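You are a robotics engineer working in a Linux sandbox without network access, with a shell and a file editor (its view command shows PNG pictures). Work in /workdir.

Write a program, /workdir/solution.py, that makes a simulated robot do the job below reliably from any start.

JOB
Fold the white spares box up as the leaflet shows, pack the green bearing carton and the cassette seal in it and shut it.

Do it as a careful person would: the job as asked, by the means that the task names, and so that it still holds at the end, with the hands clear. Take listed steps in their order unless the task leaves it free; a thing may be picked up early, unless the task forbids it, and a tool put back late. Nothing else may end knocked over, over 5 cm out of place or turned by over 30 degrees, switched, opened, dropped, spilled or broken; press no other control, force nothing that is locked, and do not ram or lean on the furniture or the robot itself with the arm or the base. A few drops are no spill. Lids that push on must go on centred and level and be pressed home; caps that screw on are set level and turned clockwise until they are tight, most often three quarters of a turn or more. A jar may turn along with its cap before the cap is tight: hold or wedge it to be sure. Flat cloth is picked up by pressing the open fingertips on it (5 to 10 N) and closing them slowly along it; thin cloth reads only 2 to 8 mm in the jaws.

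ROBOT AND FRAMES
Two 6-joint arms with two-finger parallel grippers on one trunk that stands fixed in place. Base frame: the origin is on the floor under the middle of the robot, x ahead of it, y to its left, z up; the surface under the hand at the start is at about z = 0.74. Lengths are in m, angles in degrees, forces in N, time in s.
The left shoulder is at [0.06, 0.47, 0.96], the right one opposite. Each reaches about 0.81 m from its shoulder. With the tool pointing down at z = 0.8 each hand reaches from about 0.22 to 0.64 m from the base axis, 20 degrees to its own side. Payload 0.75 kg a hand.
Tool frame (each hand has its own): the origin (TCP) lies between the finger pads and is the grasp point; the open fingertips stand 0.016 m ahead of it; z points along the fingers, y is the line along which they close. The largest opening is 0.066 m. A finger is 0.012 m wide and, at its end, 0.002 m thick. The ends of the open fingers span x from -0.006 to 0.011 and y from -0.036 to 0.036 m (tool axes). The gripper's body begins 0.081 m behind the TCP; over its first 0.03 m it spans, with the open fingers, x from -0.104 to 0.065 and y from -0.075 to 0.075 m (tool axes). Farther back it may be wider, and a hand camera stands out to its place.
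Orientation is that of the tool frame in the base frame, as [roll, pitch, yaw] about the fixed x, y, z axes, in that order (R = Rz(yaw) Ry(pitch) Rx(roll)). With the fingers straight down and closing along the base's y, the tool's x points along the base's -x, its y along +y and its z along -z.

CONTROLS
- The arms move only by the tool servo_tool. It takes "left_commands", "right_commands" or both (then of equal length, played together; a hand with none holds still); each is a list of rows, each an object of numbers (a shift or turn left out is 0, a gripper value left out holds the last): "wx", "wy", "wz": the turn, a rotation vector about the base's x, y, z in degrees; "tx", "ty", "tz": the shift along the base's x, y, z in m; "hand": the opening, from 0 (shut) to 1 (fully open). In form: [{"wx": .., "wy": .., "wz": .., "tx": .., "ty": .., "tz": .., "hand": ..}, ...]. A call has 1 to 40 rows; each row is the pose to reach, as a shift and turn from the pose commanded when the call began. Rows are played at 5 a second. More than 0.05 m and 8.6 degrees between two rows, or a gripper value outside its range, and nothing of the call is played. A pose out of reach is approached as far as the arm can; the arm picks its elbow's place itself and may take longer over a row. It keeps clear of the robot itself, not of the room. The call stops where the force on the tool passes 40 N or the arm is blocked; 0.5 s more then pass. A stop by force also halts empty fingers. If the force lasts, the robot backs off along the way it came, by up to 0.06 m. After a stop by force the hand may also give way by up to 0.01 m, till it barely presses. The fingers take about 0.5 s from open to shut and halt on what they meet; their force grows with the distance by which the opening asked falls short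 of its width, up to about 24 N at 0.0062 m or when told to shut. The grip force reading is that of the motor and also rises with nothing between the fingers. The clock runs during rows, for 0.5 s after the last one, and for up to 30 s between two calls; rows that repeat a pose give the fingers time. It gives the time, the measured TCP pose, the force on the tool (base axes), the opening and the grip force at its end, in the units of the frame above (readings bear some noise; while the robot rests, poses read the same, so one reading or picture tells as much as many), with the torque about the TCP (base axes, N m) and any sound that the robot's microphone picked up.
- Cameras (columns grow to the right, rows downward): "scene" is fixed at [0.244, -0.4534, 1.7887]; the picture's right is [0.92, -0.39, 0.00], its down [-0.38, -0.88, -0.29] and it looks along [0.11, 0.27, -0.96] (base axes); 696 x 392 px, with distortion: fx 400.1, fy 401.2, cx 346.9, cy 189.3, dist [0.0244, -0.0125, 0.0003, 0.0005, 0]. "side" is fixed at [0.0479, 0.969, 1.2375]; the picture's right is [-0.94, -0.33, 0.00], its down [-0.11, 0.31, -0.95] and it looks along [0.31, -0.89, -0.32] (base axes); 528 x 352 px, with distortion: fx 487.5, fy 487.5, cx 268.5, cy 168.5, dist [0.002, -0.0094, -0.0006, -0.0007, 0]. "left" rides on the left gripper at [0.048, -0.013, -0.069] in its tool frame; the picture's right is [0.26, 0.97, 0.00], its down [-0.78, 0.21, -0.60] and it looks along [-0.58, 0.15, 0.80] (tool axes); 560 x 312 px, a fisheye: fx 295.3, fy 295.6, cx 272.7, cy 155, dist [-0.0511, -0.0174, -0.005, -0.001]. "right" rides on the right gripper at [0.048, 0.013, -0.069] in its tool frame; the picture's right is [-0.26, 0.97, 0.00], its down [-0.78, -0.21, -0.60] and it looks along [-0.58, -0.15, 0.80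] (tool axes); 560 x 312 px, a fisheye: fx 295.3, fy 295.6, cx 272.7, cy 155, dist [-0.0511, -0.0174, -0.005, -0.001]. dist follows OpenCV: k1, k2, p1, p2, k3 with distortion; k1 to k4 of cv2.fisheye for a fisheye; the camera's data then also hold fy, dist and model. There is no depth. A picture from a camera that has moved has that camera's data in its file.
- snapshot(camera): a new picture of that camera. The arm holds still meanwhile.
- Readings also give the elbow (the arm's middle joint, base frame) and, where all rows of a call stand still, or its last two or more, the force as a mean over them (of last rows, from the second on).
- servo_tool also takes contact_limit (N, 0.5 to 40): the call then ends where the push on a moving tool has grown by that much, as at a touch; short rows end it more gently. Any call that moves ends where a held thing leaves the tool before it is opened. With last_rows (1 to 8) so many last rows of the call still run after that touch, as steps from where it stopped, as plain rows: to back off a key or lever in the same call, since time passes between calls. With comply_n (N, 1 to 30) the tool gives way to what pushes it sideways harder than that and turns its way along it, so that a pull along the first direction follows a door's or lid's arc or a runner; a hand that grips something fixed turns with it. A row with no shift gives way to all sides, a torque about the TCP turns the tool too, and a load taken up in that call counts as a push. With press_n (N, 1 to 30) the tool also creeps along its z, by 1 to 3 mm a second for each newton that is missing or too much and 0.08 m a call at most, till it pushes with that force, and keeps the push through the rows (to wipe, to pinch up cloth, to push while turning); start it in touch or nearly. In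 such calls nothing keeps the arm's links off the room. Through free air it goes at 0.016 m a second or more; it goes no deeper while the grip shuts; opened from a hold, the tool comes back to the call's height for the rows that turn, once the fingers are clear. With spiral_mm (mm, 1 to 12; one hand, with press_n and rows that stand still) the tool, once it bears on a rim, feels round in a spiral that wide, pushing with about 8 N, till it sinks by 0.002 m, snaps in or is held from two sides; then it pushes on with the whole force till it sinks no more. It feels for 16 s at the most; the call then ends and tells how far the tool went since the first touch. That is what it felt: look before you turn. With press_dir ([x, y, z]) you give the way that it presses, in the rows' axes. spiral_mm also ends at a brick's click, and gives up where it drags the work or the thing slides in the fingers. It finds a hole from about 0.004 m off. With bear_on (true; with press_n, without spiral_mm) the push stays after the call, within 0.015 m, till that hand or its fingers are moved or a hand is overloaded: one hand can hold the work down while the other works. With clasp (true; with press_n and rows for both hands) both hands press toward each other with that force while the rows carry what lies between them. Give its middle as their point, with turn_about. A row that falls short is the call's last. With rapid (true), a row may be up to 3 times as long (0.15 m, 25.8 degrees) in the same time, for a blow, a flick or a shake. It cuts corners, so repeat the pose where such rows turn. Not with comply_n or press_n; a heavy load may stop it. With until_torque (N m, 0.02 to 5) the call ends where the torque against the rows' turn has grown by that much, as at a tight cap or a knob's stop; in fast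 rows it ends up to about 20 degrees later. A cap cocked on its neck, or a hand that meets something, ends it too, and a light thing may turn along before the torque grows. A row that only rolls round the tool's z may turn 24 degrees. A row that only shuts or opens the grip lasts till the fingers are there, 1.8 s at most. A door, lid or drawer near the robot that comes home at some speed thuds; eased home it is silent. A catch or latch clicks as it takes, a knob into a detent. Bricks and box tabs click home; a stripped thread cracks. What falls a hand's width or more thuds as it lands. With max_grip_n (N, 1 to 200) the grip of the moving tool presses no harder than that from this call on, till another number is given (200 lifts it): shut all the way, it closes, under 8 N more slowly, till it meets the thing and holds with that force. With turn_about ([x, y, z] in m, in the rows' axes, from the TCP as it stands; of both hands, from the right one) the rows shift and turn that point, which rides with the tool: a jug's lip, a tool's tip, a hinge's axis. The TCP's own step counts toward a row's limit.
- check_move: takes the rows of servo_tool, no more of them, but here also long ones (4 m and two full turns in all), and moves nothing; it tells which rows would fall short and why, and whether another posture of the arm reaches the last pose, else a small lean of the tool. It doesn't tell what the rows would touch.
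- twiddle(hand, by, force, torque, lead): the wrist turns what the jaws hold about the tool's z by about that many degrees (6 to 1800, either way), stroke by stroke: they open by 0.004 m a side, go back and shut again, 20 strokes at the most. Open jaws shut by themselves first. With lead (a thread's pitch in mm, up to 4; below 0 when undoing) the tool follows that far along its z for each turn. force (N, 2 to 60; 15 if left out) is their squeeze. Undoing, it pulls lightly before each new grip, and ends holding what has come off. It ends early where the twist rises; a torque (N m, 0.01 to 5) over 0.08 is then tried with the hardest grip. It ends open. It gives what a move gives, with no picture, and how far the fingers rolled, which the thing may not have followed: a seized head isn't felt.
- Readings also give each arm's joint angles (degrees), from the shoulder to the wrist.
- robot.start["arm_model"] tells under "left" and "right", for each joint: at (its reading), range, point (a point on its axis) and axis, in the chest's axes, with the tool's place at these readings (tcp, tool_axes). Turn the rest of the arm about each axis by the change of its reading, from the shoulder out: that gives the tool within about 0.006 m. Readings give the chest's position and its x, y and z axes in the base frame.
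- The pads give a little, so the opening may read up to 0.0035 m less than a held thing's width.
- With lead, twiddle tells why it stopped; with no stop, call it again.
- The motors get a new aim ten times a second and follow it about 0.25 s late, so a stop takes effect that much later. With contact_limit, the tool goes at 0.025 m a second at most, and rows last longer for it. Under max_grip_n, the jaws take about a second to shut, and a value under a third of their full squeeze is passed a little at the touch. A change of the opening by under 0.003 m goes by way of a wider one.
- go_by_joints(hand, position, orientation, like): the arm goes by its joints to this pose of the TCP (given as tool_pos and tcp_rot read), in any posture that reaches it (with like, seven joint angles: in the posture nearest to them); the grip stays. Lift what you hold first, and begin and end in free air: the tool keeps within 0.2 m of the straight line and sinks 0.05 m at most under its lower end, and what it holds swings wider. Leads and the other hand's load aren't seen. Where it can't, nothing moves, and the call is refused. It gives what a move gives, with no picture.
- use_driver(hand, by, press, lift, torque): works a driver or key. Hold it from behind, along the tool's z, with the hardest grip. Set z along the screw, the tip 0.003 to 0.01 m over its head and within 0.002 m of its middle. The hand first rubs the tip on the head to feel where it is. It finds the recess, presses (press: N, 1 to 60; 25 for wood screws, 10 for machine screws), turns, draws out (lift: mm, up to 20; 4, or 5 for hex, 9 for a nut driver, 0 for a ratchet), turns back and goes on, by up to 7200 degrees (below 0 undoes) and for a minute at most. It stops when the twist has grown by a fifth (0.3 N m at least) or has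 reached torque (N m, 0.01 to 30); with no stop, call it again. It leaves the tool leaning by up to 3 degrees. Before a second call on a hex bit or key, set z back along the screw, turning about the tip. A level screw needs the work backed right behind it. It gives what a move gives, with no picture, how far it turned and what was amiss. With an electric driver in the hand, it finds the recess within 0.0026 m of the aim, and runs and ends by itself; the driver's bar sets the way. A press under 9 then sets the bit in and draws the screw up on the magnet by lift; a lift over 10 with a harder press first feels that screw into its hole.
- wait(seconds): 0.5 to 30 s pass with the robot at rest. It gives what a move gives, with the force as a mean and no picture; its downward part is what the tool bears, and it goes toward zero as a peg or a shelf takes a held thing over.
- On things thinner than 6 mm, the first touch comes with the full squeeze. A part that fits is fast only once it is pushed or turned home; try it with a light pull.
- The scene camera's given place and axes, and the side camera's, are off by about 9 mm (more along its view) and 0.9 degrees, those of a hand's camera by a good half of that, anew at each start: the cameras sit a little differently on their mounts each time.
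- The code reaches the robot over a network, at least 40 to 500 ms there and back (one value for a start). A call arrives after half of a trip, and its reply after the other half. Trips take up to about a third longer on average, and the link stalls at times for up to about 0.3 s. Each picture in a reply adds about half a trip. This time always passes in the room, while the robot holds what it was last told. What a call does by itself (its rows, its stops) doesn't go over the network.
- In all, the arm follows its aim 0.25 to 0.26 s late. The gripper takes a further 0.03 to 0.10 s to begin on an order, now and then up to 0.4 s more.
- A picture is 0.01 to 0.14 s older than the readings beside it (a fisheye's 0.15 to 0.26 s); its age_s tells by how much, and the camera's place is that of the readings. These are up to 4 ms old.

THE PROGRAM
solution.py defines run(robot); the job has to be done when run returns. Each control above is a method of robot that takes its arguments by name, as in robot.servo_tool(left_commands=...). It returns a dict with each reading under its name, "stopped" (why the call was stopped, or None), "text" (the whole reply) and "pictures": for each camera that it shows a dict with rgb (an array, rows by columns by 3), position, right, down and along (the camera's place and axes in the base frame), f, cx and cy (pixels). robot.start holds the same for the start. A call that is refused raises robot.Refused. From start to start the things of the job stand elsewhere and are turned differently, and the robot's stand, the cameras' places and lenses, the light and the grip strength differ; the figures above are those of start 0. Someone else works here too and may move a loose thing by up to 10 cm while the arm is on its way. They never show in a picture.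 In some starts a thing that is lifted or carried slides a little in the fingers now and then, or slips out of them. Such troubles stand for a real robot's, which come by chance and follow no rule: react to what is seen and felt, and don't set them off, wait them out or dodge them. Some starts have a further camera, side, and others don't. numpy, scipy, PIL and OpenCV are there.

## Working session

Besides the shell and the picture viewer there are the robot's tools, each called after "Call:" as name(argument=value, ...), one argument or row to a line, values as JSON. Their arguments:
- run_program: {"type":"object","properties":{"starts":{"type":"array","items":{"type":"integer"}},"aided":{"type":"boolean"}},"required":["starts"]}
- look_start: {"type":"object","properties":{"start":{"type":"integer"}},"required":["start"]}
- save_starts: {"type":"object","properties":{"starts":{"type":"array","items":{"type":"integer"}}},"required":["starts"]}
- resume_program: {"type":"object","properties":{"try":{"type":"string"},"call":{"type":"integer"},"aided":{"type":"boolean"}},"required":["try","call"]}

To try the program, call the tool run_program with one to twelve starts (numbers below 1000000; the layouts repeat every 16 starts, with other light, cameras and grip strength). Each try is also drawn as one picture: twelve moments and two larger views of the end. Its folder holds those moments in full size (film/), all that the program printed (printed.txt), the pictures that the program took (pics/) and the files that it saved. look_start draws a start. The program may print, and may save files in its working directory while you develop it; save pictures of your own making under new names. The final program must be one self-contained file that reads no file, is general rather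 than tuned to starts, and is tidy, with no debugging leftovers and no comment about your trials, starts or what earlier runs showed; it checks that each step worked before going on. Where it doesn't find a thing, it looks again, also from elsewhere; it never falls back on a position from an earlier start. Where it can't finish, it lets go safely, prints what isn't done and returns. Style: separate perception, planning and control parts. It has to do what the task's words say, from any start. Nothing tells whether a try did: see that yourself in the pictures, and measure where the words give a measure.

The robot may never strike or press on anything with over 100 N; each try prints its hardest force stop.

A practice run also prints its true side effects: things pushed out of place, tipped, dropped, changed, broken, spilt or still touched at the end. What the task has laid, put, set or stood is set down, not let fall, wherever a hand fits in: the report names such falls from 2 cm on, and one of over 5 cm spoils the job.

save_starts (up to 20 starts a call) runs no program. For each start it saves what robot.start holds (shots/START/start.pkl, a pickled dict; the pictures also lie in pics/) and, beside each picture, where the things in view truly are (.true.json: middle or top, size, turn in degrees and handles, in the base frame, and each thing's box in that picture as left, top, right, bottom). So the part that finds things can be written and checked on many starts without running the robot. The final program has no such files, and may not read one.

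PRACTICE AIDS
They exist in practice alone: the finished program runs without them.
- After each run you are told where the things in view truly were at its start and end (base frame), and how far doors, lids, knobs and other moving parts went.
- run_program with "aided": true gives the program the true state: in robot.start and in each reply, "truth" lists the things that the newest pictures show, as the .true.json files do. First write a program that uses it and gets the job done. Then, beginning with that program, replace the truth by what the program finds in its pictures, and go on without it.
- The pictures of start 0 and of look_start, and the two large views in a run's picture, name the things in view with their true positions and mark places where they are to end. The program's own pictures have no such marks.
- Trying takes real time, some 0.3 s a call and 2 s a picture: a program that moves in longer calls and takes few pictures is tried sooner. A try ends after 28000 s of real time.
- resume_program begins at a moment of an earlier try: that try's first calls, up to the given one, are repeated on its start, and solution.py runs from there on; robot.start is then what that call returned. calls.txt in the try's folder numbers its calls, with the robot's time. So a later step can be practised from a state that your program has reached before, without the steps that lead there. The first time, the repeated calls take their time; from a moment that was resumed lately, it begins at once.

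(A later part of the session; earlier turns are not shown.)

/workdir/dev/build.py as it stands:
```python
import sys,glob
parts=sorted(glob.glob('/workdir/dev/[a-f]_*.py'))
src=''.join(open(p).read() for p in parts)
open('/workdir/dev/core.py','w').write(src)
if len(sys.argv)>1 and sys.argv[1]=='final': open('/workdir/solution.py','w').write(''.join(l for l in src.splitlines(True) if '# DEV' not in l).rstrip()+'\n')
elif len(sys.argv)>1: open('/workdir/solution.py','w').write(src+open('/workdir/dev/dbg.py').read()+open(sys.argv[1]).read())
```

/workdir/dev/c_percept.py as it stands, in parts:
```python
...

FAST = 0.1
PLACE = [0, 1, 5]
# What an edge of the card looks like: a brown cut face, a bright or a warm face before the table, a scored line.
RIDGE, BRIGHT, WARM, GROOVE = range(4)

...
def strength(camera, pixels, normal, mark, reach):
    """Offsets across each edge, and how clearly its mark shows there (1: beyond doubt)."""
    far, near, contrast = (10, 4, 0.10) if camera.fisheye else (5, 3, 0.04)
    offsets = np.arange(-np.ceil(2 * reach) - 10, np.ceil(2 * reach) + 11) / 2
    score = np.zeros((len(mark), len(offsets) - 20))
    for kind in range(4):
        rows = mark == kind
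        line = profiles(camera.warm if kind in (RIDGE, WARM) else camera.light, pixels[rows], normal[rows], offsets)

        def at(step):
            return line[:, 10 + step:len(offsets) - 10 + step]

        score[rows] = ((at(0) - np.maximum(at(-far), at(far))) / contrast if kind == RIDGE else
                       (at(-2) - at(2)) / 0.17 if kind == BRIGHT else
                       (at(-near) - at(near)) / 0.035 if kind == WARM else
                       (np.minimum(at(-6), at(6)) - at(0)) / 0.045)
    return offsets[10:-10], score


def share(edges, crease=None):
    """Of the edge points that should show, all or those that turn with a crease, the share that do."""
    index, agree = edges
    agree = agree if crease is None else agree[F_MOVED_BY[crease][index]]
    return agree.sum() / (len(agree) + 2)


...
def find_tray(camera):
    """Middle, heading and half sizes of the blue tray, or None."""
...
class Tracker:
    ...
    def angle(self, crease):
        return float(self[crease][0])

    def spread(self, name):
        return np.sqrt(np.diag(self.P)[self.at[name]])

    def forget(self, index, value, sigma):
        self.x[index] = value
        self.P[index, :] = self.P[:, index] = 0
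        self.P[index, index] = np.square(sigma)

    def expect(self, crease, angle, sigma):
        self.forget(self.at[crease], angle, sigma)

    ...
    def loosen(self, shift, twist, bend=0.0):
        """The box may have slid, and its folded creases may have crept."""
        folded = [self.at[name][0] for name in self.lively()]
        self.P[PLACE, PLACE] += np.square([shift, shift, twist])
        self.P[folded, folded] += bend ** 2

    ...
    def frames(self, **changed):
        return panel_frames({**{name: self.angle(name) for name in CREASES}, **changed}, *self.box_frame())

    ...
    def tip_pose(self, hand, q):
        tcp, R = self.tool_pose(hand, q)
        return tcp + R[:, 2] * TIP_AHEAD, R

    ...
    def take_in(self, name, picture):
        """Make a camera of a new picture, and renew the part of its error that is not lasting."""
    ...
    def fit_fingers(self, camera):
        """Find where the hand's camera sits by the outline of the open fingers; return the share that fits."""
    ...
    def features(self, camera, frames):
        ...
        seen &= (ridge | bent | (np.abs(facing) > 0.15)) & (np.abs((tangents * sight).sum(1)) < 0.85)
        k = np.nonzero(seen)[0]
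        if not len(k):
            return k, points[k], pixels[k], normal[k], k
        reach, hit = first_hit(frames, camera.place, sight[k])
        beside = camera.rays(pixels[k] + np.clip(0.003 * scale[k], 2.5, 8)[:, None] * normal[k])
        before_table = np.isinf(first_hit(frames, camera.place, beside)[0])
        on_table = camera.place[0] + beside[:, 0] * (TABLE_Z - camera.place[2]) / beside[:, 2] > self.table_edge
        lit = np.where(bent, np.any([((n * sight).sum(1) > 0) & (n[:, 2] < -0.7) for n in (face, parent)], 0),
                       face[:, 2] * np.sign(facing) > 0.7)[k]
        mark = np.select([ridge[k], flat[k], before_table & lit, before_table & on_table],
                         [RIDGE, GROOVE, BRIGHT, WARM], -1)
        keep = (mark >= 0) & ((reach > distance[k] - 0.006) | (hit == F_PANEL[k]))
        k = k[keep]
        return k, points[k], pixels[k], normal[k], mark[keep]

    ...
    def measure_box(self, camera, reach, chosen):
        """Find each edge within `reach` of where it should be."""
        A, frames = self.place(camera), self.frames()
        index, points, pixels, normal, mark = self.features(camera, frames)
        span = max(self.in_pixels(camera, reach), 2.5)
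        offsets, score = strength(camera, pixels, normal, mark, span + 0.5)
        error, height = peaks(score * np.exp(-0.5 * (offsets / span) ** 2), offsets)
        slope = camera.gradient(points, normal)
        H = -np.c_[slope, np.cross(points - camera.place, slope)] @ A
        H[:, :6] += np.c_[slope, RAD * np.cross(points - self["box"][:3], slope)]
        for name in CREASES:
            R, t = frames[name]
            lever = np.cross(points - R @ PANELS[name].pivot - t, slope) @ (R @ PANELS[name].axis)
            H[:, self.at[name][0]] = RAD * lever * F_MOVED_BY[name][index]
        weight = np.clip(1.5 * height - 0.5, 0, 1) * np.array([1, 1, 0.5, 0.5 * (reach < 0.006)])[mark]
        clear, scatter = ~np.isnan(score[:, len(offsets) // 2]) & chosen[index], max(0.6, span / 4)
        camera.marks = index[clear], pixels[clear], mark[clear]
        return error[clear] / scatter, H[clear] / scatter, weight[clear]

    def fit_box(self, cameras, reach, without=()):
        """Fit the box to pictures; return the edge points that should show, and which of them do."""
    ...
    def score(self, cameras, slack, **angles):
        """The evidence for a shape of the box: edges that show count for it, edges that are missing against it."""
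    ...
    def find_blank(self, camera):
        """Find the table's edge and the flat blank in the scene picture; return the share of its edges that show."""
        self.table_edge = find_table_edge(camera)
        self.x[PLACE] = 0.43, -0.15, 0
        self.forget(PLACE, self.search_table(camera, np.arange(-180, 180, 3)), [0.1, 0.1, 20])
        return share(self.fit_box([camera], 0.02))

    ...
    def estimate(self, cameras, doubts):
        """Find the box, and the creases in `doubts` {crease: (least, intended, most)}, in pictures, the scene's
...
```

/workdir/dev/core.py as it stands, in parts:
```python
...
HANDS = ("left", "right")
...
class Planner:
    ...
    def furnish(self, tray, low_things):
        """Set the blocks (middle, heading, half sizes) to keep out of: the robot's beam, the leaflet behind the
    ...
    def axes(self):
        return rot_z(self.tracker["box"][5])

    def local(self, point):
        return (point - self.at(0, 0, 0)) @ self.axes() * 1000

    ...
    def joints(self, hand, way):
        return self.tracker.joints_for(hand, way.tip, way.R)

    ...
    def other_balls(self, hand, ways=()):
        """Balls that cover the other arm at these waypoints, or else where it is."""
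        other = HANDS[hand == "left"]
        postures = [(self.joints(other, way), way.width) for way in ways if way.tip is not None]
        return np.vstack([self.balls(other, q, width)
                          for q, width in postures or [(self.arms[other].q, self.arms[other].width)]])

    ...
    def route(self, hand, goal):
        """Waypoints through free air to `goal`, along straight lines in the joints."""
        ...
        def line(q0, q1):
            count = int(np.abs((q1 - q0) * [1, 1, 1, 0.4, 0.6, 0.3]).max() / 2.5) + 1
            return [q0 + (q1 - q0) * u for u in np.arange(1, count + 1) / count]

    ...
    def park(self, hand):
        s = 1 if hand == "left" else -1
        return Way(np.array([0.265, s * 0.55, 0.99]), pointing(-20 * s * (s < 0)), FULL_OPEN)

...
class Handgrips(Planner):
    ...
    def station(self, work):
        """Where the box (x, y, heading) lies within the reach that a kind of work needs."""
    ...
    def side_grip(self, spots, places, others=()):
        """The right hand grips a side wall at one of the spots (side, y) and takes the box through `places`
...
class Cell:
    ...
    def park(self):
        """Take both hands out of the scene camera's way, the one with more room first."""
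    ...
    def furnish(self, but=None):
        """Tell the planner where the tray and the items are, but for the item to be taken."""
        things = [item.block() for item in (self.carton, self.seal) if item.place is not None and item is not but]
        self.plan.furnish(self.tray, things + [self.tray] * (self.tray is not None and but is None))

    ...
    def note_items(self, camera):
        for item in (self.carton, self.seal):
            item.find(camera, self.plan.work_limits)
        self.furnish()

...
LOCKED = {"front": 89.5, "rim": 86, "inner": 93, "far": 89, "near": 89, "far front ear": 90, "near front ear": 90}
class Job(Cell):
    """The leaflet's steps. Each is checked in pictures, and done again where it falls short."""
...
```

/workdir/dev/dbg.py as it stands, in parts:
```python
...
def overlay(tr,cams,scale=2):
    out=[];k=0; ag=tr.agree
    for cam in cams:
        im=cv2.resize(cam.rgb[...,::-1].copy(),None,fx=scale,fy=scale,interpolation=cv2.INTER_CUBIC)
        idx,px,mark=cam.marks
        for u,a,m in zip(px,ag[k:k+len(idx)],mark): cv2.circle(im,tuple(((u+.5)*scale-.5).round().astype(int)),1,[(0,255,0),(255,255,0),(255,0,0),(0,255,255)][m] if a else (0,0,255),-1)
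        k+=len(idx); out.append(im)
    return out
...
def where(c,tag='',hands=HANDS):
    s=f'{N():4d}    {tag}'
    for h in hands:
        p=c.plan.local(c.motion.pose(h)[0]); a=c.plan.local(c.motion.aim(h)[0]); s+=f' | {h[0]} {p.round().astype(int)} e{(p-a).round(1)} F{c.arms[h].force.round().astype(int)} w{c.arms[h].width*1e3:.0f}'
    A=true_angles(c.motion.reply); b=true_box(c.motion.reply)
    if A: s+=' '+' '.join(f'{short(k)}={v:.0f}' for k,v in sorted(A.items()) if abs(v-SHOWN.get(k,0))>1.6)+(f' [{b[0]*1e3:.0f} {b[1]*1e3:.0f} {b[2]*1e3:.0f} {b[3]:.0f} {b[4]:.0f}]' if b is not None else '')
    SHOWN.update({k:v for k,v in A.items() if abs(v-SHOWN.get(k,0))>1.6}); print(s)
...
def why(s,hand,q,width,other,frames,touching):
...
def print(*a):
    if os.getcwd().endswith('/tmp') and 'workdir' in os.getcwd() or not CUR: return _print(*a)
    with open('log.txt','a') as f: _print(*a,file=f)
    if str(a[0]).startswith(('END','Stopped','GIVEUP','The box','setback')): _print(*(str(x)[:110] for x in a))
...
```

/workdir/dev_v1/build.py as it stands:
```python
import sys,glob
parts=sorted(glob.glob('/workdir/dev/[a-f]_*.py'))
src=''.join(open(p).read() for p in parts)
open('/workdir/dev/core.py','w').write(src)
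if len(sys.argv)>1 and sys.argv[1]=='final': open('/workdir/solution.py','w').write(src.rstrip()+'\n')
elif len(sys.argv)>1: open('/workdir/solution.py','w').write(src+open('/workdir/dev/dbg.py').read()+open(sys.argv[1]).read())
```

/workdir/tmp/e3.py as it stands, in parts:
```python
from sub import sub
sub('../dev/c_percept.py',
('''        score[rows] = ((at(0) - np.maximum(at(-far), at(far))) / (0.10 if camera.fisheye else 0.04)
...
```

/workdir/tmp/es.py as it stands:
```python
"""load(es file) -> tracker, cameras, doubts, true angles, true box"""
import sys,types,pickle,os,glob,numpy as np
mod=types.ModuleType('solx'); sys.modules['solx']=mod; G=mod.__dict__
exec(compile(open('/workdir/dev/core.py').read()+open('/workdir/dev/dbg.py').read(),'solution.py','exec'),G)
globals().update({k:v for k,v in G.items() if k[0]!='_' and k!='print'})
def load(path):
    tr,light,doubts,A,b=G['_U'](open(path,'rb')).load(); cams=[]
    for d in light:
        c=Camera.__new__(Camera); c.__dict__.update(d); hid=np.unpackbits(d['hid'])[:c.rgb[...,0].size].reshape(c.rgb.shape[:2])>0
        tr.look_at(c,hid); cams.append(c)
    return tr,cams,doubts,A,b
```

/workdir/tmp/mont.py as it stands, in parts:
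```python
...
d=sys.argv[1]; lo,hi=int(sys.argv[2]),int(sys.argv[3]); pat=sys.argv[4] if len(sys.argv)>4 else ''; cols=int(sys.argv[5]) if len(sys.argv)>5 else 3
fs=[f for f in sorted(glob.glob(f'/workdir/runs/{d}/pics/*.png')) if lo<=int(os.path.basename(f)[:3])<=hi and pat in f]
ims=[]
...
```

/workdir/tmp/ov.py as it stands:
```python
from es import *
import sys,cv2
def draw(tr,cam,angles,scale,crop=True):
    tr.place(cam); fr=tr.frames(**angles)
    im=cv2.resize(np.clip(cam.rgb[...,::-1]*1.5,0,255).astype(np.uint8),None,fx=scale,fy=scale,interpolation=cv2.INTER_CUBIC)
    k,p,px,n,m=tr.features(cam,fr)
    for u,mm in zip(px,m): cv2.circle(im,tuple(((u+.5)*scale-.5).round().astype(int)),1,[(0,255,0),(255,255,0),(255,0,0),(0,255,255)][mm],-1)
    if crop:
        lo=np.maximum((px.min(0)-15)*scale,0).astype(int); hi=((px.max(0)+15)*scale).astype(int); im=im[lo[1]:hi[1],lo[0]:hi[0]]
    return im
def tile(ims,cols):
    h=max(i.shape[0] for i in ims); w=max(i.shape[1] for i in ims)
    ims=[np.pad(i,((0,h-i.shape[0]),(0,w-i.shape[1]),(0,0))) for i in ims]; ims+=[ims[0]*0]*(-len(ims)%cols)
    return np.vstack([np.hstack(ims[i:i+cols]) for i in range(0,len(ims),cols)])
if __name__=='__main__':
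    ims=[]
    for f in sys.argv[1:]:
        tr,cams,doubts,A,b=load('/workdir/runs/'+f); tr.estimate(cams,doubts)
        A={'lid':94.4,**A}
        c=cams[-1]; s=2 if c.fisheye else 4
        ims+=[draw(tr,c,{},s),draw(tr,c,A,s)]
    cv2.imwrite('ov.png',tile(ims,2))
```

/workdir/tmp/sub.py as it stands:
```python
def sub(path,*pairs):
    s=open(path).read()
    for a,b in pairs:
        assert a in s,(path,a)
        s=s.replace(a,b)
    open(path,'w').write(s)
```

View /workdir/tmp/m.png

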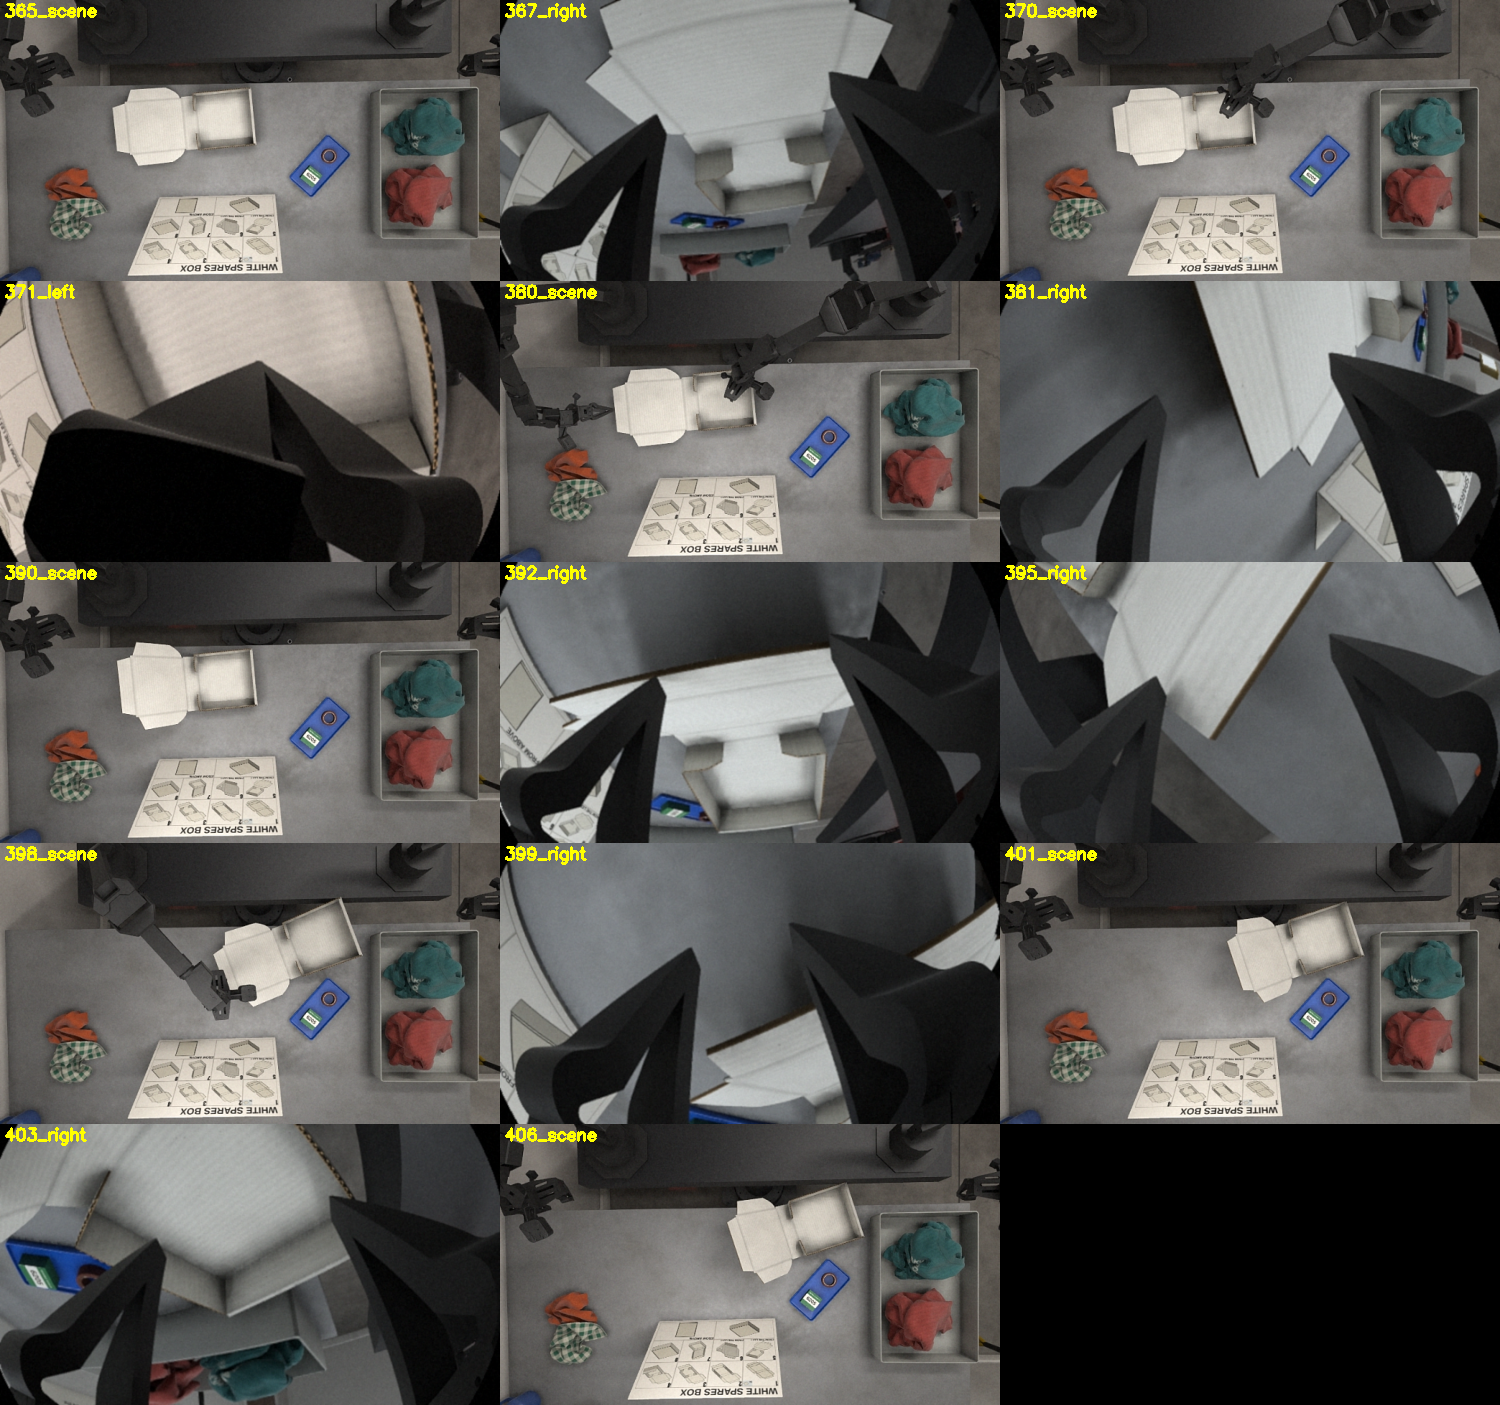

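```bash
cd /workdir/tmp; cat > rp.py <<'E'
"""offline replay of saved pictures"""
from es import *
import json,cv2,pickle
class R:
    class Refused(Exception): pass
def pic(d,n):
    f=glob.glob(f'/workdir/runs/{d}/pics/{n:03d}_*.png')[0]; p=json.load(open(f[:-4]+'.json')); p['rgb']=cv2.imread(f)[...,::-1].copy(); return f[:-4].split('_')[-1],p
def job(d,layout):
    r=R(); r.start=pickle.load(open(f'/workdir/shots/{layout}/start.pkl','rb')); c=Job(r)
    for h in HANDS: put(c,h,c.plan.park(h))
    return c
def put(c,h,way):
    a=c.arms[h]; a.q=c.plan.joints(h,way); a.aim=a.q.copy(); a.width=way.width
def take(c,d,n):
    name,p=pic(d,n); return c.tracker.take_in(name,p)
def calibrate(c,d):
    ns=[int(os.path.basename(f)[:3]) for f in sorted(glob.glob(f'/workdir/runs/{d}/pics/*.png'))]; ns=[n for n in ns if n>0 and 'side' not in pic(d,n)[0]]
    tr=c.tracker; cam=take(c,d,ns[0]); print(ns[:9],tr.find_blank(cam)); c.tray=find_tray(cam); c.furnish()
    for k,n in enumerate(ns[1:7]):
        cam=take(c,d,n); tr.fit_fingers(cam); print(n,cam.name,round(share(tr.fit_box([cam],.04 if k%3==0 else .023)),2),end='; ')
    cam=take(c,d,ns[7]); tr.estimate([cam],{}); c.note_items(cam); print(tr['box'])
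E
cat > t3.py <<'E'
from rp import *
import ov
d='067_start103'; c=job(d,7); calibrate(c,d); tr=c.tracker
c.expect(FAST/2,**LOCKED); c.expect(1,**{'far back ear':85,'near back ear':85}); c.expect(2,lid=12)
tr.forget(PLACE,c.plan.station('walls'),[.01,.01,3])
def show(e,D): print(' '.join(f"{k}={tr.angle(k):.0f}~{tr.spread(k)[0]:.1f}({share(e,k):.2f})" for k in D),round(share(e),2),tr.x[PLACE].round(3))
D=dict(lid=(0,12,30),back=(0,1,20),flap=(0,1,10))
s=take(c,d,365); show(tr.estimate([s],D),D); h=take(c,d,367); show(tr.estimate([s,h],D),D)
c.expect(5,back=37,lid=20); D=dict(back=(0,36,60),lid=(0,20,50),flap=(0,2,20)); tr.loosen(.008,3,2)
s=take(c,d,390); show(tr.estimate([s],D),D); ims=[]
for n in (392,395):
    h=take(c,d,n); show(tr.estimate([s,h],D),D); ims+=[ov.draw(tr,h,{},1.3,False)]
cv2.imwrite('ov.png',ov.tile(ims,2))
pickle.dump(c.tracker,open('tr103.pkl','wb')); G['VERB'][0]=2
p=c.plan; goal=p.station('wing'); print(goal)
spots = [(s, y) for y in (-20, 20) for s, side in ((-1, "near"), (1, "far"))]
first=p.side_grip(spots, np.linspace([*tr.x[PLACE], 0], [*goal, 0], 6))[0]
for w in p.route('right',first)[::3]:
    q=p.joints('right',w); print(p.local(w.tip).round(),why(p,'right',q,.066,p.other_balls('right'),tr.frames(),False))
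E
python t3.py
```

```text
[2, 5, 7, 10, 15, 17, 20, 23, 26] 0.990909090909091
5 right 0.93; 7 right 0.92; 10 right 0.84; 15 left 0.89; 17 left 0.94; 20 left 0.85; [ 0.3871 -0.0961  0.7414  0.0019  0.0016  0.1095]
lid=12~2.0(0.98) back=-0~1.4(0.99) flap=-0~1.0(0.96) 0.79 [ 0.373 -0.131  5.342]
lid=12~1.2(0.90) back=-1~1.0(0.92) flap=-0~1.0(0.95) 0.8 [ 0.373 -0.13   5.012]
back=4~4.0(0.68) lid=43~3.1(0.63) flap=3~1.9(0.73) 0.69 [ 0.37  -0.126  5.165]
back=38~1.4(0.31) lid=14~1.5(0.21) flap=-3~2.9(0.00) 0.42 [ 0.369 -0.126  5.134]
back=5~3.1(0.57) lid=43~2.5(0.54) flap=4~1.8(0.73) 0.54 [ 0.369 -0.126  5.12 ]
[ 0.365 -0.13  -4.   ]
        side_grip right room 6 tilt 3 to 180 br 90 tip [102. -20.  70.]  far:6(b8) joints:15(b0) (0.0s)
[-133. -416.  251.] joints:41(b0) flap:98(b5)
[ -87. -403.  252.] joints:42(b0) flap:91(b5)
[ -42. -382.  247.] joints:42(b0) flap:76(b5)
[   1. -352.  237.] joints:43(b0) flap:56(b5)
[  39. -314.  223.] flap:42(b5) joints:44(b0)
[  71. -268.  203.] flap:34(b0) joints:45(b0)
[  95. -215.  179.] joints:44(b0) far wing:55(b0)
[ 110. -159.  151.] joints:37(b0) far wing:80(b0)
[114. -99. 118.] joints:29(b0) far back ear:66(b0)
[106. -40.  83.] joints:22(b0) far:37(b5)
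```

View /workdir/tmp/ov.png

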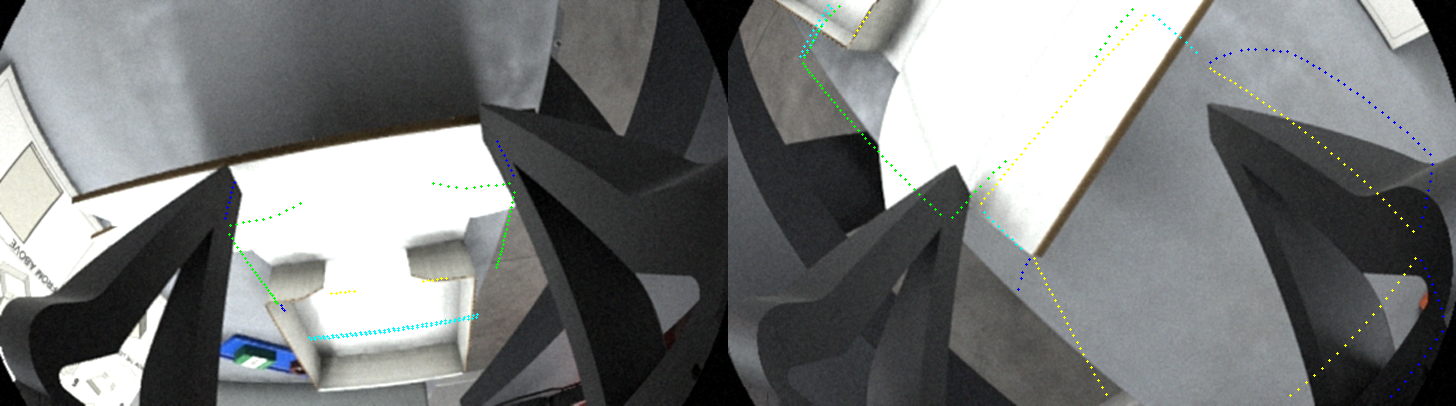

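```bash
cd /workdir/tmp; cat > t4.py <<'E'
from rp import *
import ov
d='067_start103'; c=job(d,7); calibrate(c,d); tr=c.tracker
c.expect(FAST/2,**LOCKED); c.expect(1,**{'far back ear':85,'near back ear':85}); c.expect(2,lid=15,back=30)
tr.forget(PLACE,[.370,-.126,5.1],[.001,.001,.3]); p=c.plan; ims=[]
for n in (367,381,392,395,399):
    h=take(c,d,n); tip,Rr=tr.tip_pose('right',h.q); print(n,p.local(tip).round(),(p.axes().T@Rr[:,2]).round(2),p.local(h.place).round(),why(p,'right',h.q,.066,p.other_balls('right'),tr.frames(),False))
s=take(c,d,390)
for a in (dict(back=30,lid=15),dict(back=4,lid=43),dict(back=35,lid=35),dict(back=29,lid=25)):
    print(a,round(tr.score([s],.002,**a))); ims.append(ov.draw(tr,s,a,3.4))
cv2.imwrite('ov.png',ov.tile(ims,2))
print(np.array([[tr.score([s],.002,back=b,lid=l) for l in range(0,51,5)] for b in range(0,51,5)]).round())
E
python t4.py
```

```text
[2, 5, 7, 10, 15, 17, 20, 23, 26] 0.990909090909091
5 right 0.93; 7 right 0.92; 10 right 0.84; 15 left 0.89; 17 left 0.94; 20 left 0.85; [ 0.3871 -0.0961  0.7414  0.0019  0.0016  0.1095]
367 [  -5. -365.  133.] [-0.03  0.4  -0.92] [ -11. -440.  191.] joints:40(b0) flap:47(b3)
381 [   3. -390.   75.] [ 0.    0.68 -0.73] [ -42. -438.  144.] joints:36(b0) table:49(b0)
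392 [  -8. -216.  136.] [-0.02  0.2  -0.98] [ -14. -277.  209.] flap:16(b25) lid:20(b5)
395 [  10. -136.  177.] [ 0.24  0.33 -0.91] [  23. -137.  271.] joints:30(b0) flap:51(b23)
399 [101. -18.  72.] [-0.05 -0.01 -1.  ] [ 94. -63. 156.] joints:19(b0) far:33(b5)
{'back': 30, 'lid': 15} 111
{'back': 4, 'lid': 43} 108
{'back': 35, 'lid': 35} 70
{'back': 29, 'lid': 25} 73
[[ 83.  83.  55.  55.  55.  59.  63.  70.  80. 104.  76.]
 [ 69.  52.  52.  55.  57.  61.  69.  84. 104.  96.  67.]
 [ 52.  52.  54.  57.  61.  71.  85. 104. 104.  66.  63.]
 [ 53.  55.  59.  64.  75.  89. 105. 106.  66.  63.  66.]
 [ 58.  62.  70.  80.  92. 108. 107.  66.  64.  68.  68.]
 [ 68.  77.  86.  97. 110. 108.  67.  66.  70.  69.  69.]
 [ 85.  90. 102. 111. 109.  70.  68.  71.  70.  69.  69.]
 [ 95. 105. 111. 110.  72.  70.  71.  70.  69.  68.  71.]
 [106. 111. 110.  72.  70.  71.  71.  68.  67.  69.  67.]
 [114. 106.  73.  70.  70.  69.  66.  65.  66.  65.  67.]
 [ 87.  70.  66.  63.  62.  59.  59.  60.  61.  60.  65.]]
```

View /workdir/tmp/ov.png

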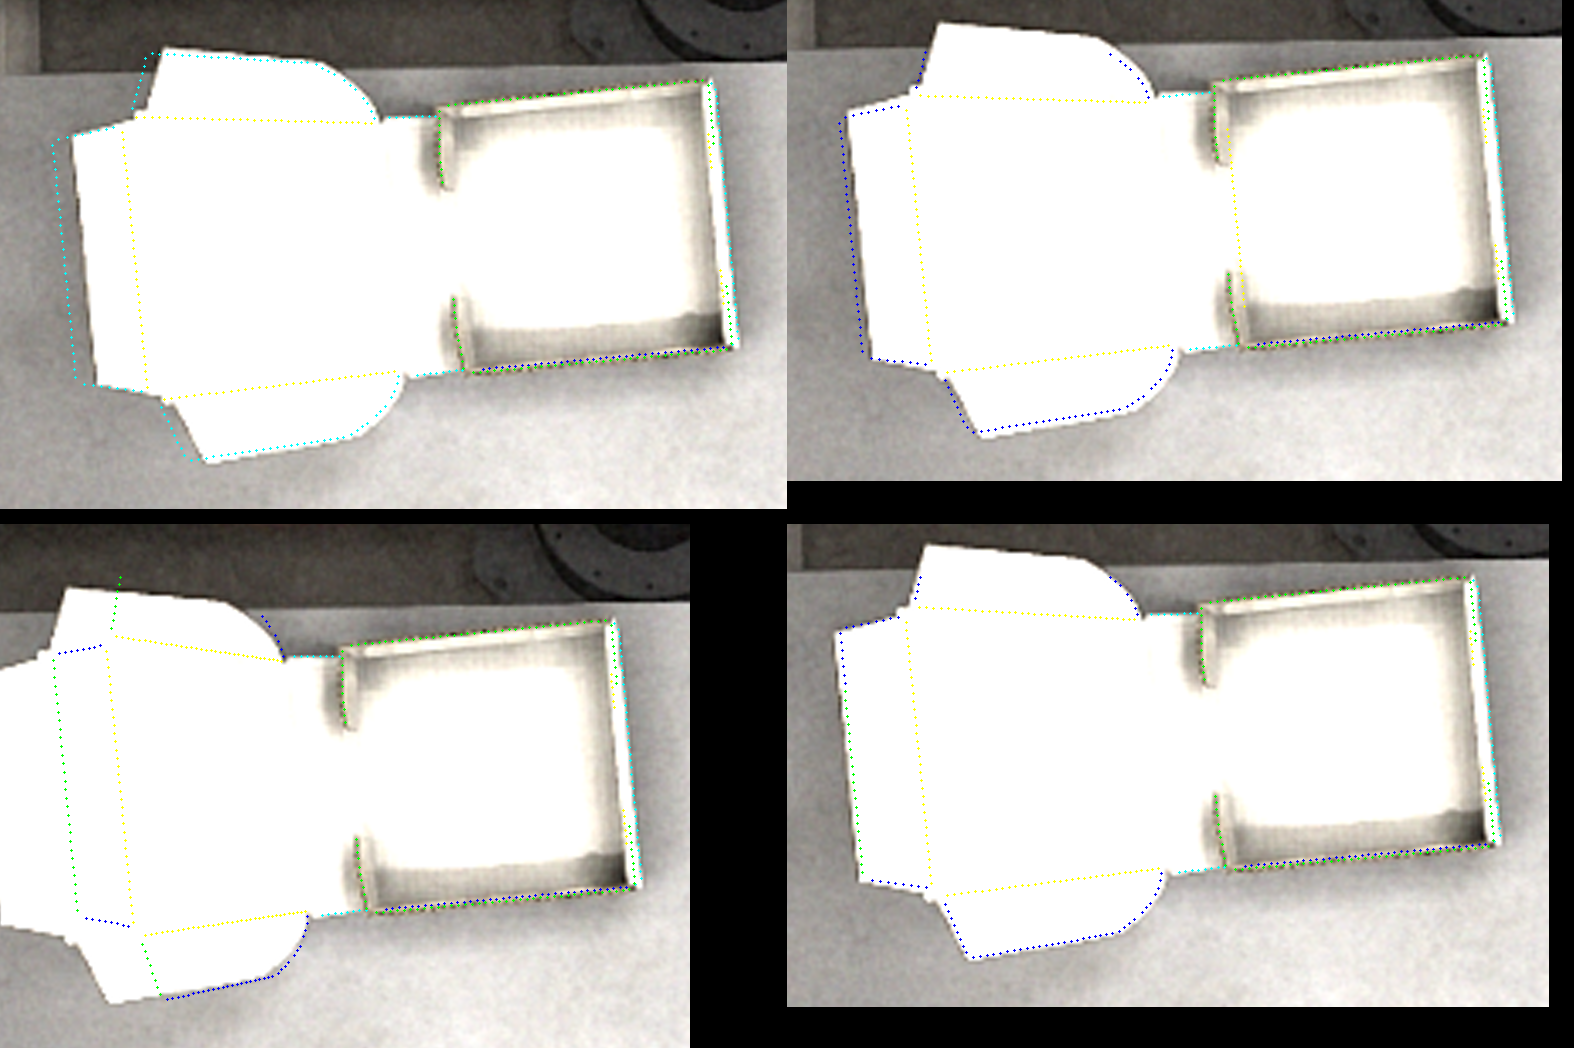

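```bash
cd /workdir/tmp; cat > ev.py <<'E'
"""evaluate estimate() on recorded cases: ev.py tag part"""
from es import *
import sys,pickle,re
tag,part=sys.argv[1],int(sys.argv[2]); out={}
fs=[]
for d in sorted(glob.glob('/workdir/runs/06[26]_*')):
    calls={int(l.split()[1]):int(re.search(r'call (\d+)',l)[1]) for l in open(d+'/log.txt') if l.startswith('== ')}
    for f in sorted(glob.glob(d+'/es_*.pkl')):
        n=int(f[-7:-4]); k=max([k for k,c in calls.items() if c<n],default=-1)
        fs.append((f,k))
for f,k in fs[part::2]:
    tr,light,doubts,A,b=G['_U'](open(f,'rb')).load()
    if not doubts or k<int(os.environ.get('FROM',0)): continue
    tr,cams,doubts,A,b=load(f); e=tr.estimate(cams,doubts)
    out[f]=(k,len(cams),{n:(tr.angle(n),A.get(n,np.nan),tr.spread(n)[0],share(e,n)) for n in doubts},share(e),None if b is None else (tr.x[PLACE]-b[[0,1,3]])*[1e3,1e3,1])
pickle.dump(out,open(f'ev_{tag}_{part}.pkl','wb'))
E
cat > evs.py <<'E'
import sys,pickle,numpy as np
from collections import defaultdict
T={t:{**pickle.load(open(f'ev_{t}_0.pkl','rb')),**pickle.load(open(f'ev_{t}_1.pkl','rb'))} for t in sys.argv[1:]}
keys=set.intersection(*map(set,T.values())); rows=defaultdict(lambda:defaultdict(list))
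for t,D in T.items():
    for f in keys:
        k,nc,ang,sh,b=D[f]
        for i,(n,(a,tv,sp,s)) in enumerate(ang.items()):
            if (i==0 or n in('back','lid')) and not np.isnan(tv): rows[(k,n,min(nc,2))][t].append((a-tv,s))
for key in sorted(rows):
    print(f'{key[0]:2d} {key[1]:14s} c{key[2]} n{len(rows[key][sys.argv[1]]):3d}',*(f"| {np.median(abs(np.array(v)[:,0])):4.1f} {np.percentile(abs(np.array(v)[:,0]),90):4.1f} >8:{(abs(np.array(v)[:,0])>8).sum():2d} s{np.array(v)[:,1].mean():.2f}" for v in rows[key].values()))
E
cat > evr.sh <<'E'
OMP_NUM_THREADS=1 python ev.py $1 0 & OMP_NUM_THREADS=1 python ev.py $1 1; wait
E
time FROM=8 bash evr.sh base; python evs.py base
```

```text
10 back           c1 n 25 |  0.2  3.3 >8: 2 s0.98
10 back           c2 n 30 |  0.5  3.7 >8: 0 s0.95
10 lid            c1 n 25 |  0.6  4.4 >8: 2 s0.98
10 lid            c2 n 30 |  0.4  4.7 >8: 2 s0.95
11 back           c1 n 23 |  2.2 13.0 >8: 7 s0.76
11 back           c2 n 31 |  1.3  5.5 >8: 1 s0.71
11 lid            c1 n 23 |  3.8 15.1 >8: 8 s0.74
11 lid            c2 n 31 |  2.8  7.8 >8: 3 s0.68
12 back           c1 n 23 |  3.2  8.6 >8: 3 s0.80
12 back           c2 n 14 |  2.8  4.3 >8: 0 s0.76
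12 far wing       c1 n 23 |  3.0  6.0 >8: 0 s0.71
12 far wing       c2 n 14 |  3.8  7.8 >8: 2 s0.74
12 lid            c1 n 23 |  3.4  8.0 >8: 3 s0.77
12 lid            c2 n 14 |  3.1  5.9 >8: 1 s0.74
13 back           c1 n 25 |  3.2  7.0 >8: 2 s0.83
13 back           c2 n 11 |  4.4  7.4 >8: 1 s0.78
13 lid            c1 n 25 |  2.4  8.0 >8: 3 s0.83
13 lid            c2 n 11 |  4.3  7.4 >8: 1 s0.77
13 near wing      c1 n 25 |  2.1  3.5 >8: 0 s0.81
13 near wing      c2 n 11 |  2.7  3.6 >8: 0 s0.74
14 back           c1 n 28 |  1.2 11.4 >8: 4 s0.86
14 back           c2 n 28 |  2.7  9.7 >8: 4 s0.84
14 flap           c1 n 28 |  4.2 20.6 >8:12 s0.91
14 flap           c2 n 28 |  1.4  3.0 >8: 0 s0.88
14 lid            c1 n 28 |  2.3 11.8 >8: 7 s0.86
14 lid            c2 n 28 |  3.5 11.6 >8: 7 s0.84
17 back           c1 n 26 |  1.2 34.0 >8: 8 s0.86
17 back           c2 n 30 |  1.8 35.3 >8:11 s0.79
17 lid            c1 n  6 |  2.9 54.6 >8: 2 s0.69
17 lid            c2 n 35 |  1.2 16.9 >8: 4 s0.79
real	1m41.112s
user	3m14.398s
sys	0m2.034s
```

```bash
cd /workdir/tmp; cat > e4.py <<'E'
from sub import sub
sub('../dev/c_percept.py',
('''# What an edge of the card looks like: a brown cut face, a bright or a warm face before the table, a scored line.
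RIDGE, BRIGHT, WARM, GROOVE = range(4)''','''# What an edge of the card looks like: a brown cut face, a scored line, or before the table a face that is brighter
# (level), warmer (steep) or either (sloping).
RIDGE, BRIGHT, WARM, GROOVE, EITHER = range(5)'''),
('''    score = np.zeros((len(mark), len(offsets) - 20))
    for kind in range(4):
        rows = mark == kind
''','''    score = np.full((len(mark), len(offsets) - 20), -np.inf)
    for kind in (RIDGE, BRIGHT, WARM, GROOVE):
        rows = (mark == kind) | (mark == EITHER) & (kind in (BRIGHT, WARM))
'''),
('''        score[rows] = ((at(0) - np.maximum(at(-far), at(far))) / contrast if kind == RIDGE else
                       (at(-2) - at(2)) / 0.17 if kind == BRIGHT else
                       (at(-near) - at(near)) / 0.035 if kind == WARM else
                       (np.minimum(at(-6), at(6)) - at(0)) / 0.045)
''','''        shown = ((at(0) - np.maximum(at(-far), at(far))) / contrast if kind == RIDGE else
                 (at(-2) - at(2)) / 0.17 if kind == BRIGHT else
                 (at(-near) - at(near)) / 0.035 if kind == WARM else
                 (np.minimum(at(-6), at(6)) - at(0)) / 0.045)
        score[rows] = np.maximum(score[rows], shown)
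'''),
('''        lit = np.where(bent, np.any([((n * sight).sum(1) > 0) & (n[:, 2] < -0.7) for n in (face, parent)], 0),
                       face[:, 2] * np.sign(facing) > 0.7)[k]
        mark = np.select([ridge[k], flat[k], before_table & lit, before_table & on_table],
                         [RIDGE, GROOVE, BRIGHT, WARM], -1)
''','''        level = np.where(bent, np.max([-n[:, 2] * ((n * sight).sum(1) > 0) for n in (face, parent)], 0),
                         face[:, 2] * np.sign(facing))[k]
        mark = np.select([ridge[k], flat[k], ~before_table, level > L1, level > L2, on_table],
                         [RIDGE, GROOVE, -1, BRIGHT, EITHER, WARM], -1)
'''),
('0.5 * (reach < 0.006)])[mark]','0.5 * (reach < 0.006), W1])[mark]'),
('FAST = 0.1\n','import os; L1,L2,W1=eval(os.environ.get("LL","0.7,0.4,0.7"))  # DEV\nFAST = 0.1\n'))
sub('../dev/dbg.py',('(255,0,0),(0,255,255)][m]','(255,0,0),(0,255,255),(255,0,255)][m]'))
sub('ov.py',('(255,0,0),(0,255,255)][mm]','(255,0,0),(0,255,255),(255,0,255)][mm]'))
E
python e4.py; python ../dev/build.py; python t4.py | tail -15; python t3.py | sed -n 3,7p; LL=0.7,0.4,0.7 FROM=10 bash evr.sh a;  LL=0.85,0.15,0.7 FROM=10 bash evr.sh b; python evs.py base a b
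```

```text
{'back': 30, 'lid': 15} 111
{'back': 4, 'lid': 43} 149
{'back': 35, 'lid': 35} 70
{'back': 29, 'lid': 25} 140
[[ 83.  83.  55.  55.  55.  59.  63.  70.  80. 104. 154.]
 [ 69.  52.  52.  55.  57.  61.  69.  84. 104. 156. 118.]
 [ 52.  52.  54.  57.  61.  71.  85. 104. 157. 124. 105.]
 [ 53.  55.  59.  64.  75.  89. 105. 157. 125. 107. 103.]
 [ 58.  62.  70.  80.  92. 108. 158. 124. 108. 103.  68.]
 [ 68.  77.  86.  97. 110. 159. 123. 108. 103.  69.  69.]
 [ 85.  90. 102. 111. 159. 122. 107. 102.  70.  69.  69.]
 [ 95. 105. 111. 158. 120. 105. 100.  70.  69.  68.  71.]
 [106. 111. 158. 119. 103.  95.  71.  68.  67.  69.  67.]
 [114. 158. 113.  99.  90.  69.  66.  65.  66.  65.  67.]
 [158. 107.  95.  82.  67.  65.  64.  65.  66.  66.  71.]]
lid=12~2.0(0.98) back=-0~1.4(0.99) flap=-0~1.0(0.96) 0.79 [ 0.373 -0.131  5.342]
lid=12~1.2(0.90) back=-1~1.0(0.92) flap=-0~1.0(0.95) 0.8 [ 0.373 -0.13   5.012]
back=35~2.2(0.98) lid=17~2.4(0.98) flap=0~1.5(0.96) 0.82 [ 0.37  -0.126  5.132]
back=35~2.1(0.98) lid=17~2.4(0.98) flap=1~1.5(0.96) 0.63 [ 0.37  -0.126  5.123]
back=28~2.2(0.73) lid=25~2.3(0.77) flap=0~1.5(0.96) 0.61 [ 0.37  -0.126  5.101]
10 back           c1 n 25 |  0.2  3.3 >8: 2 s0.98 |  0.2  3.3 >8: 2 s0.98 |  0.2  3.3 >8: 2 s0.98
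10 back           c2 n 30 |  0.5  3.7 >8: 0 s0.95 |  0.5  3.7 >8: 0 s0.95 |  0.5  3.7 >8: 0 s0.95
10 lid            c1 n 25 |  0.6  4.4 >8: 2 s0.98 |  0.6  4.4 >8: 2 s0.98 |  0.6  4.4 >8: 2 s0.98
10 lid            c2 n 30 |  0.4  4.7 >8: 2 s0.95 |  0.4  4.7 >8: 2 s0.95 |  0.4  4.7 >8: 2 s0.95
11 back           c1 n 23 |  2.2 13.0 >8: 7 s0.76 |  1.4  2.0 >8: 0 s0.96 |  1.4  2.0 >8: 0 s0.97
11 back           c2 n 31 |  1.3  5.5 >8: 1 s0.71 |  1.6  3.6 >8: 0 s0.94 |  1.6  3.7 >8: 0 s0.95
11 lid            c1 n 23 |  3.8 15.1 >8: 8 s0.74 |  1.6  2.3 >8: 0 s0.96 |  1.6  2.4 >8: 0 s0.97
11 lid            c2 n 31 |  2.8  7.8 >8: 3 s0.68 |  2.0  5.6 >8: 1 s0.95 |  2.0  6.1 >8: 1 s0.95
12 back           c1 n 23 |  3.2  8.6 >8: 3 s0.80 |  2.0  7.6 >8: 1 s0.88 |  1.9  7.7 >8: 2 s0.89
12 back           c2 n 14 |  2.8  4.3 >8: 0 s0.76 |  2.1  4.9 >8: 0 s0.84 |  2.1  6.6 >8: 1 s0.85
12 far wing       c1 n 23 |  3.0  6.0 >8: 0 s0.71 |  2.4  5.3 >8: 0 s0.73 |  2.4  5.3 >8: 0 s0.74
12 far wing       c2 n 14 |  3.8  7.8 >8: 2 s0.74 |  3.0  8.1 >8: 2 s0.74 |  3.0  7.6 >8: 2 s0.76
12 lid            c1 n 23 |  3.4  8.0 >8: 3 s0.77 |  2.2  7.6 >8: 2 s0.87 |  2.4  8.2 >8: 3 s0.88
12 lid            c2 n 14 |  3.1  5.9 >8: 1 s0.74 |  1.7  3.7 >8: 0 s0.84 |  2.3  5.1 >8: 0 s0.84
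13 back           c1 n 25 |  3.2  7.0 >8: 2 s0.83 |  2.1  8.1 >8: 3 s0.85 |  2.3  7.0 >8: 2 s0.85
13 back           c2 n 11 |  4.4  7.4 >8: 1 s0.78 |  3.7  7.4 >8: 1 s0.80 |  3.7  6.4 >8: 1 s0.80
13 lid            c1 n 25 |  2.4  8.0 >8: 3 s0.83 |  1.3  8.7 >8: 4 s0.84 |  1.6  7.5 >8: 3 s0.84
13 lid            c2 n 11 |  4.3  7.4 >8: 1 s0.77 |  4.1  7.9 >8: 1 s0.79 |  4.1  7.8 >8: 1 s0.79
13 near wing      c1 n 25 |  2.1  3.5 >8: 0 s0.81 |  1.9  3.6 >8: 0 s0.82 |  2.0  3.4 >8: 0 s0.81
13 near wing      c2 n 11 |  2.7  3.6 >8: 0 s0.74 |  1.9  3.6 >8: 0 s0.74 |  2.0  3.6 >8: 0 s0.74
14 back           c1 n 28 |  1.2 11.4 >8: 4 s0.86 |  1.2 11.9 >8: 4 s0.87 |  1.2  9.9 >8: 4 s0.88
14 back           c2 n 28 |  2.7  9.7 >8: 4 s0.84 |  2.9 11.5 >8: 6 s0.84 |  2.4 10.1 >8: 6 s0.85
14 flap           c1 n 28 |  4.2 20.6 >8:12 s0.91 |  2.9 15.2 >8:11 s0.92 |  2.9 15.2 >8:11 s0.94
14 flap           c2 n 28 |  1.4  3.0 >8: 0 s0.88 |  1.2  2.5 >8: 0 s0.89 |  1.1  3.6 >8: 1 s0.90
14 lid            c1 n 28 |  2.3 11.8 >8: 7 s0.86 |  2.3 13.9 >8: 8 s0.87 |  2.3 11.5 >8: 8 s0.87
14 lid            c2 n 28 |  3.5 11.6 >8: 7 s0.84 |  3.7 13.4 >8:12 s0.84 |  3.1 11.5 >8: 9 s0.85
17 back           c1 n 26 |  1.2 34.0 >8: 8 s0.86 |  1.2 34.0 >8: 8 s0.88 |  2.1 33.9 >8:10 s0.88
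17 back           c2 n 30 |  1.8 35.3 >8:11 s0.79 |  1.4 34.9 >8: 9 s0.80 |  1.8 32.8 >8:11 s0.79
17 lid            c1 n  6 |  2.9 54.6 >8: 2 s0.69 |  2.9 52.6 >8: 2 s0.68 |  2.7 41.9 >8: 2 s0.67
17 lid            c2 n 35 |  1.2 16.9 >8: 4 s0.79 |  1.2  6.5 >8: 3 s0.79 |  1.1  9.9 >8: 4 s0.79
```

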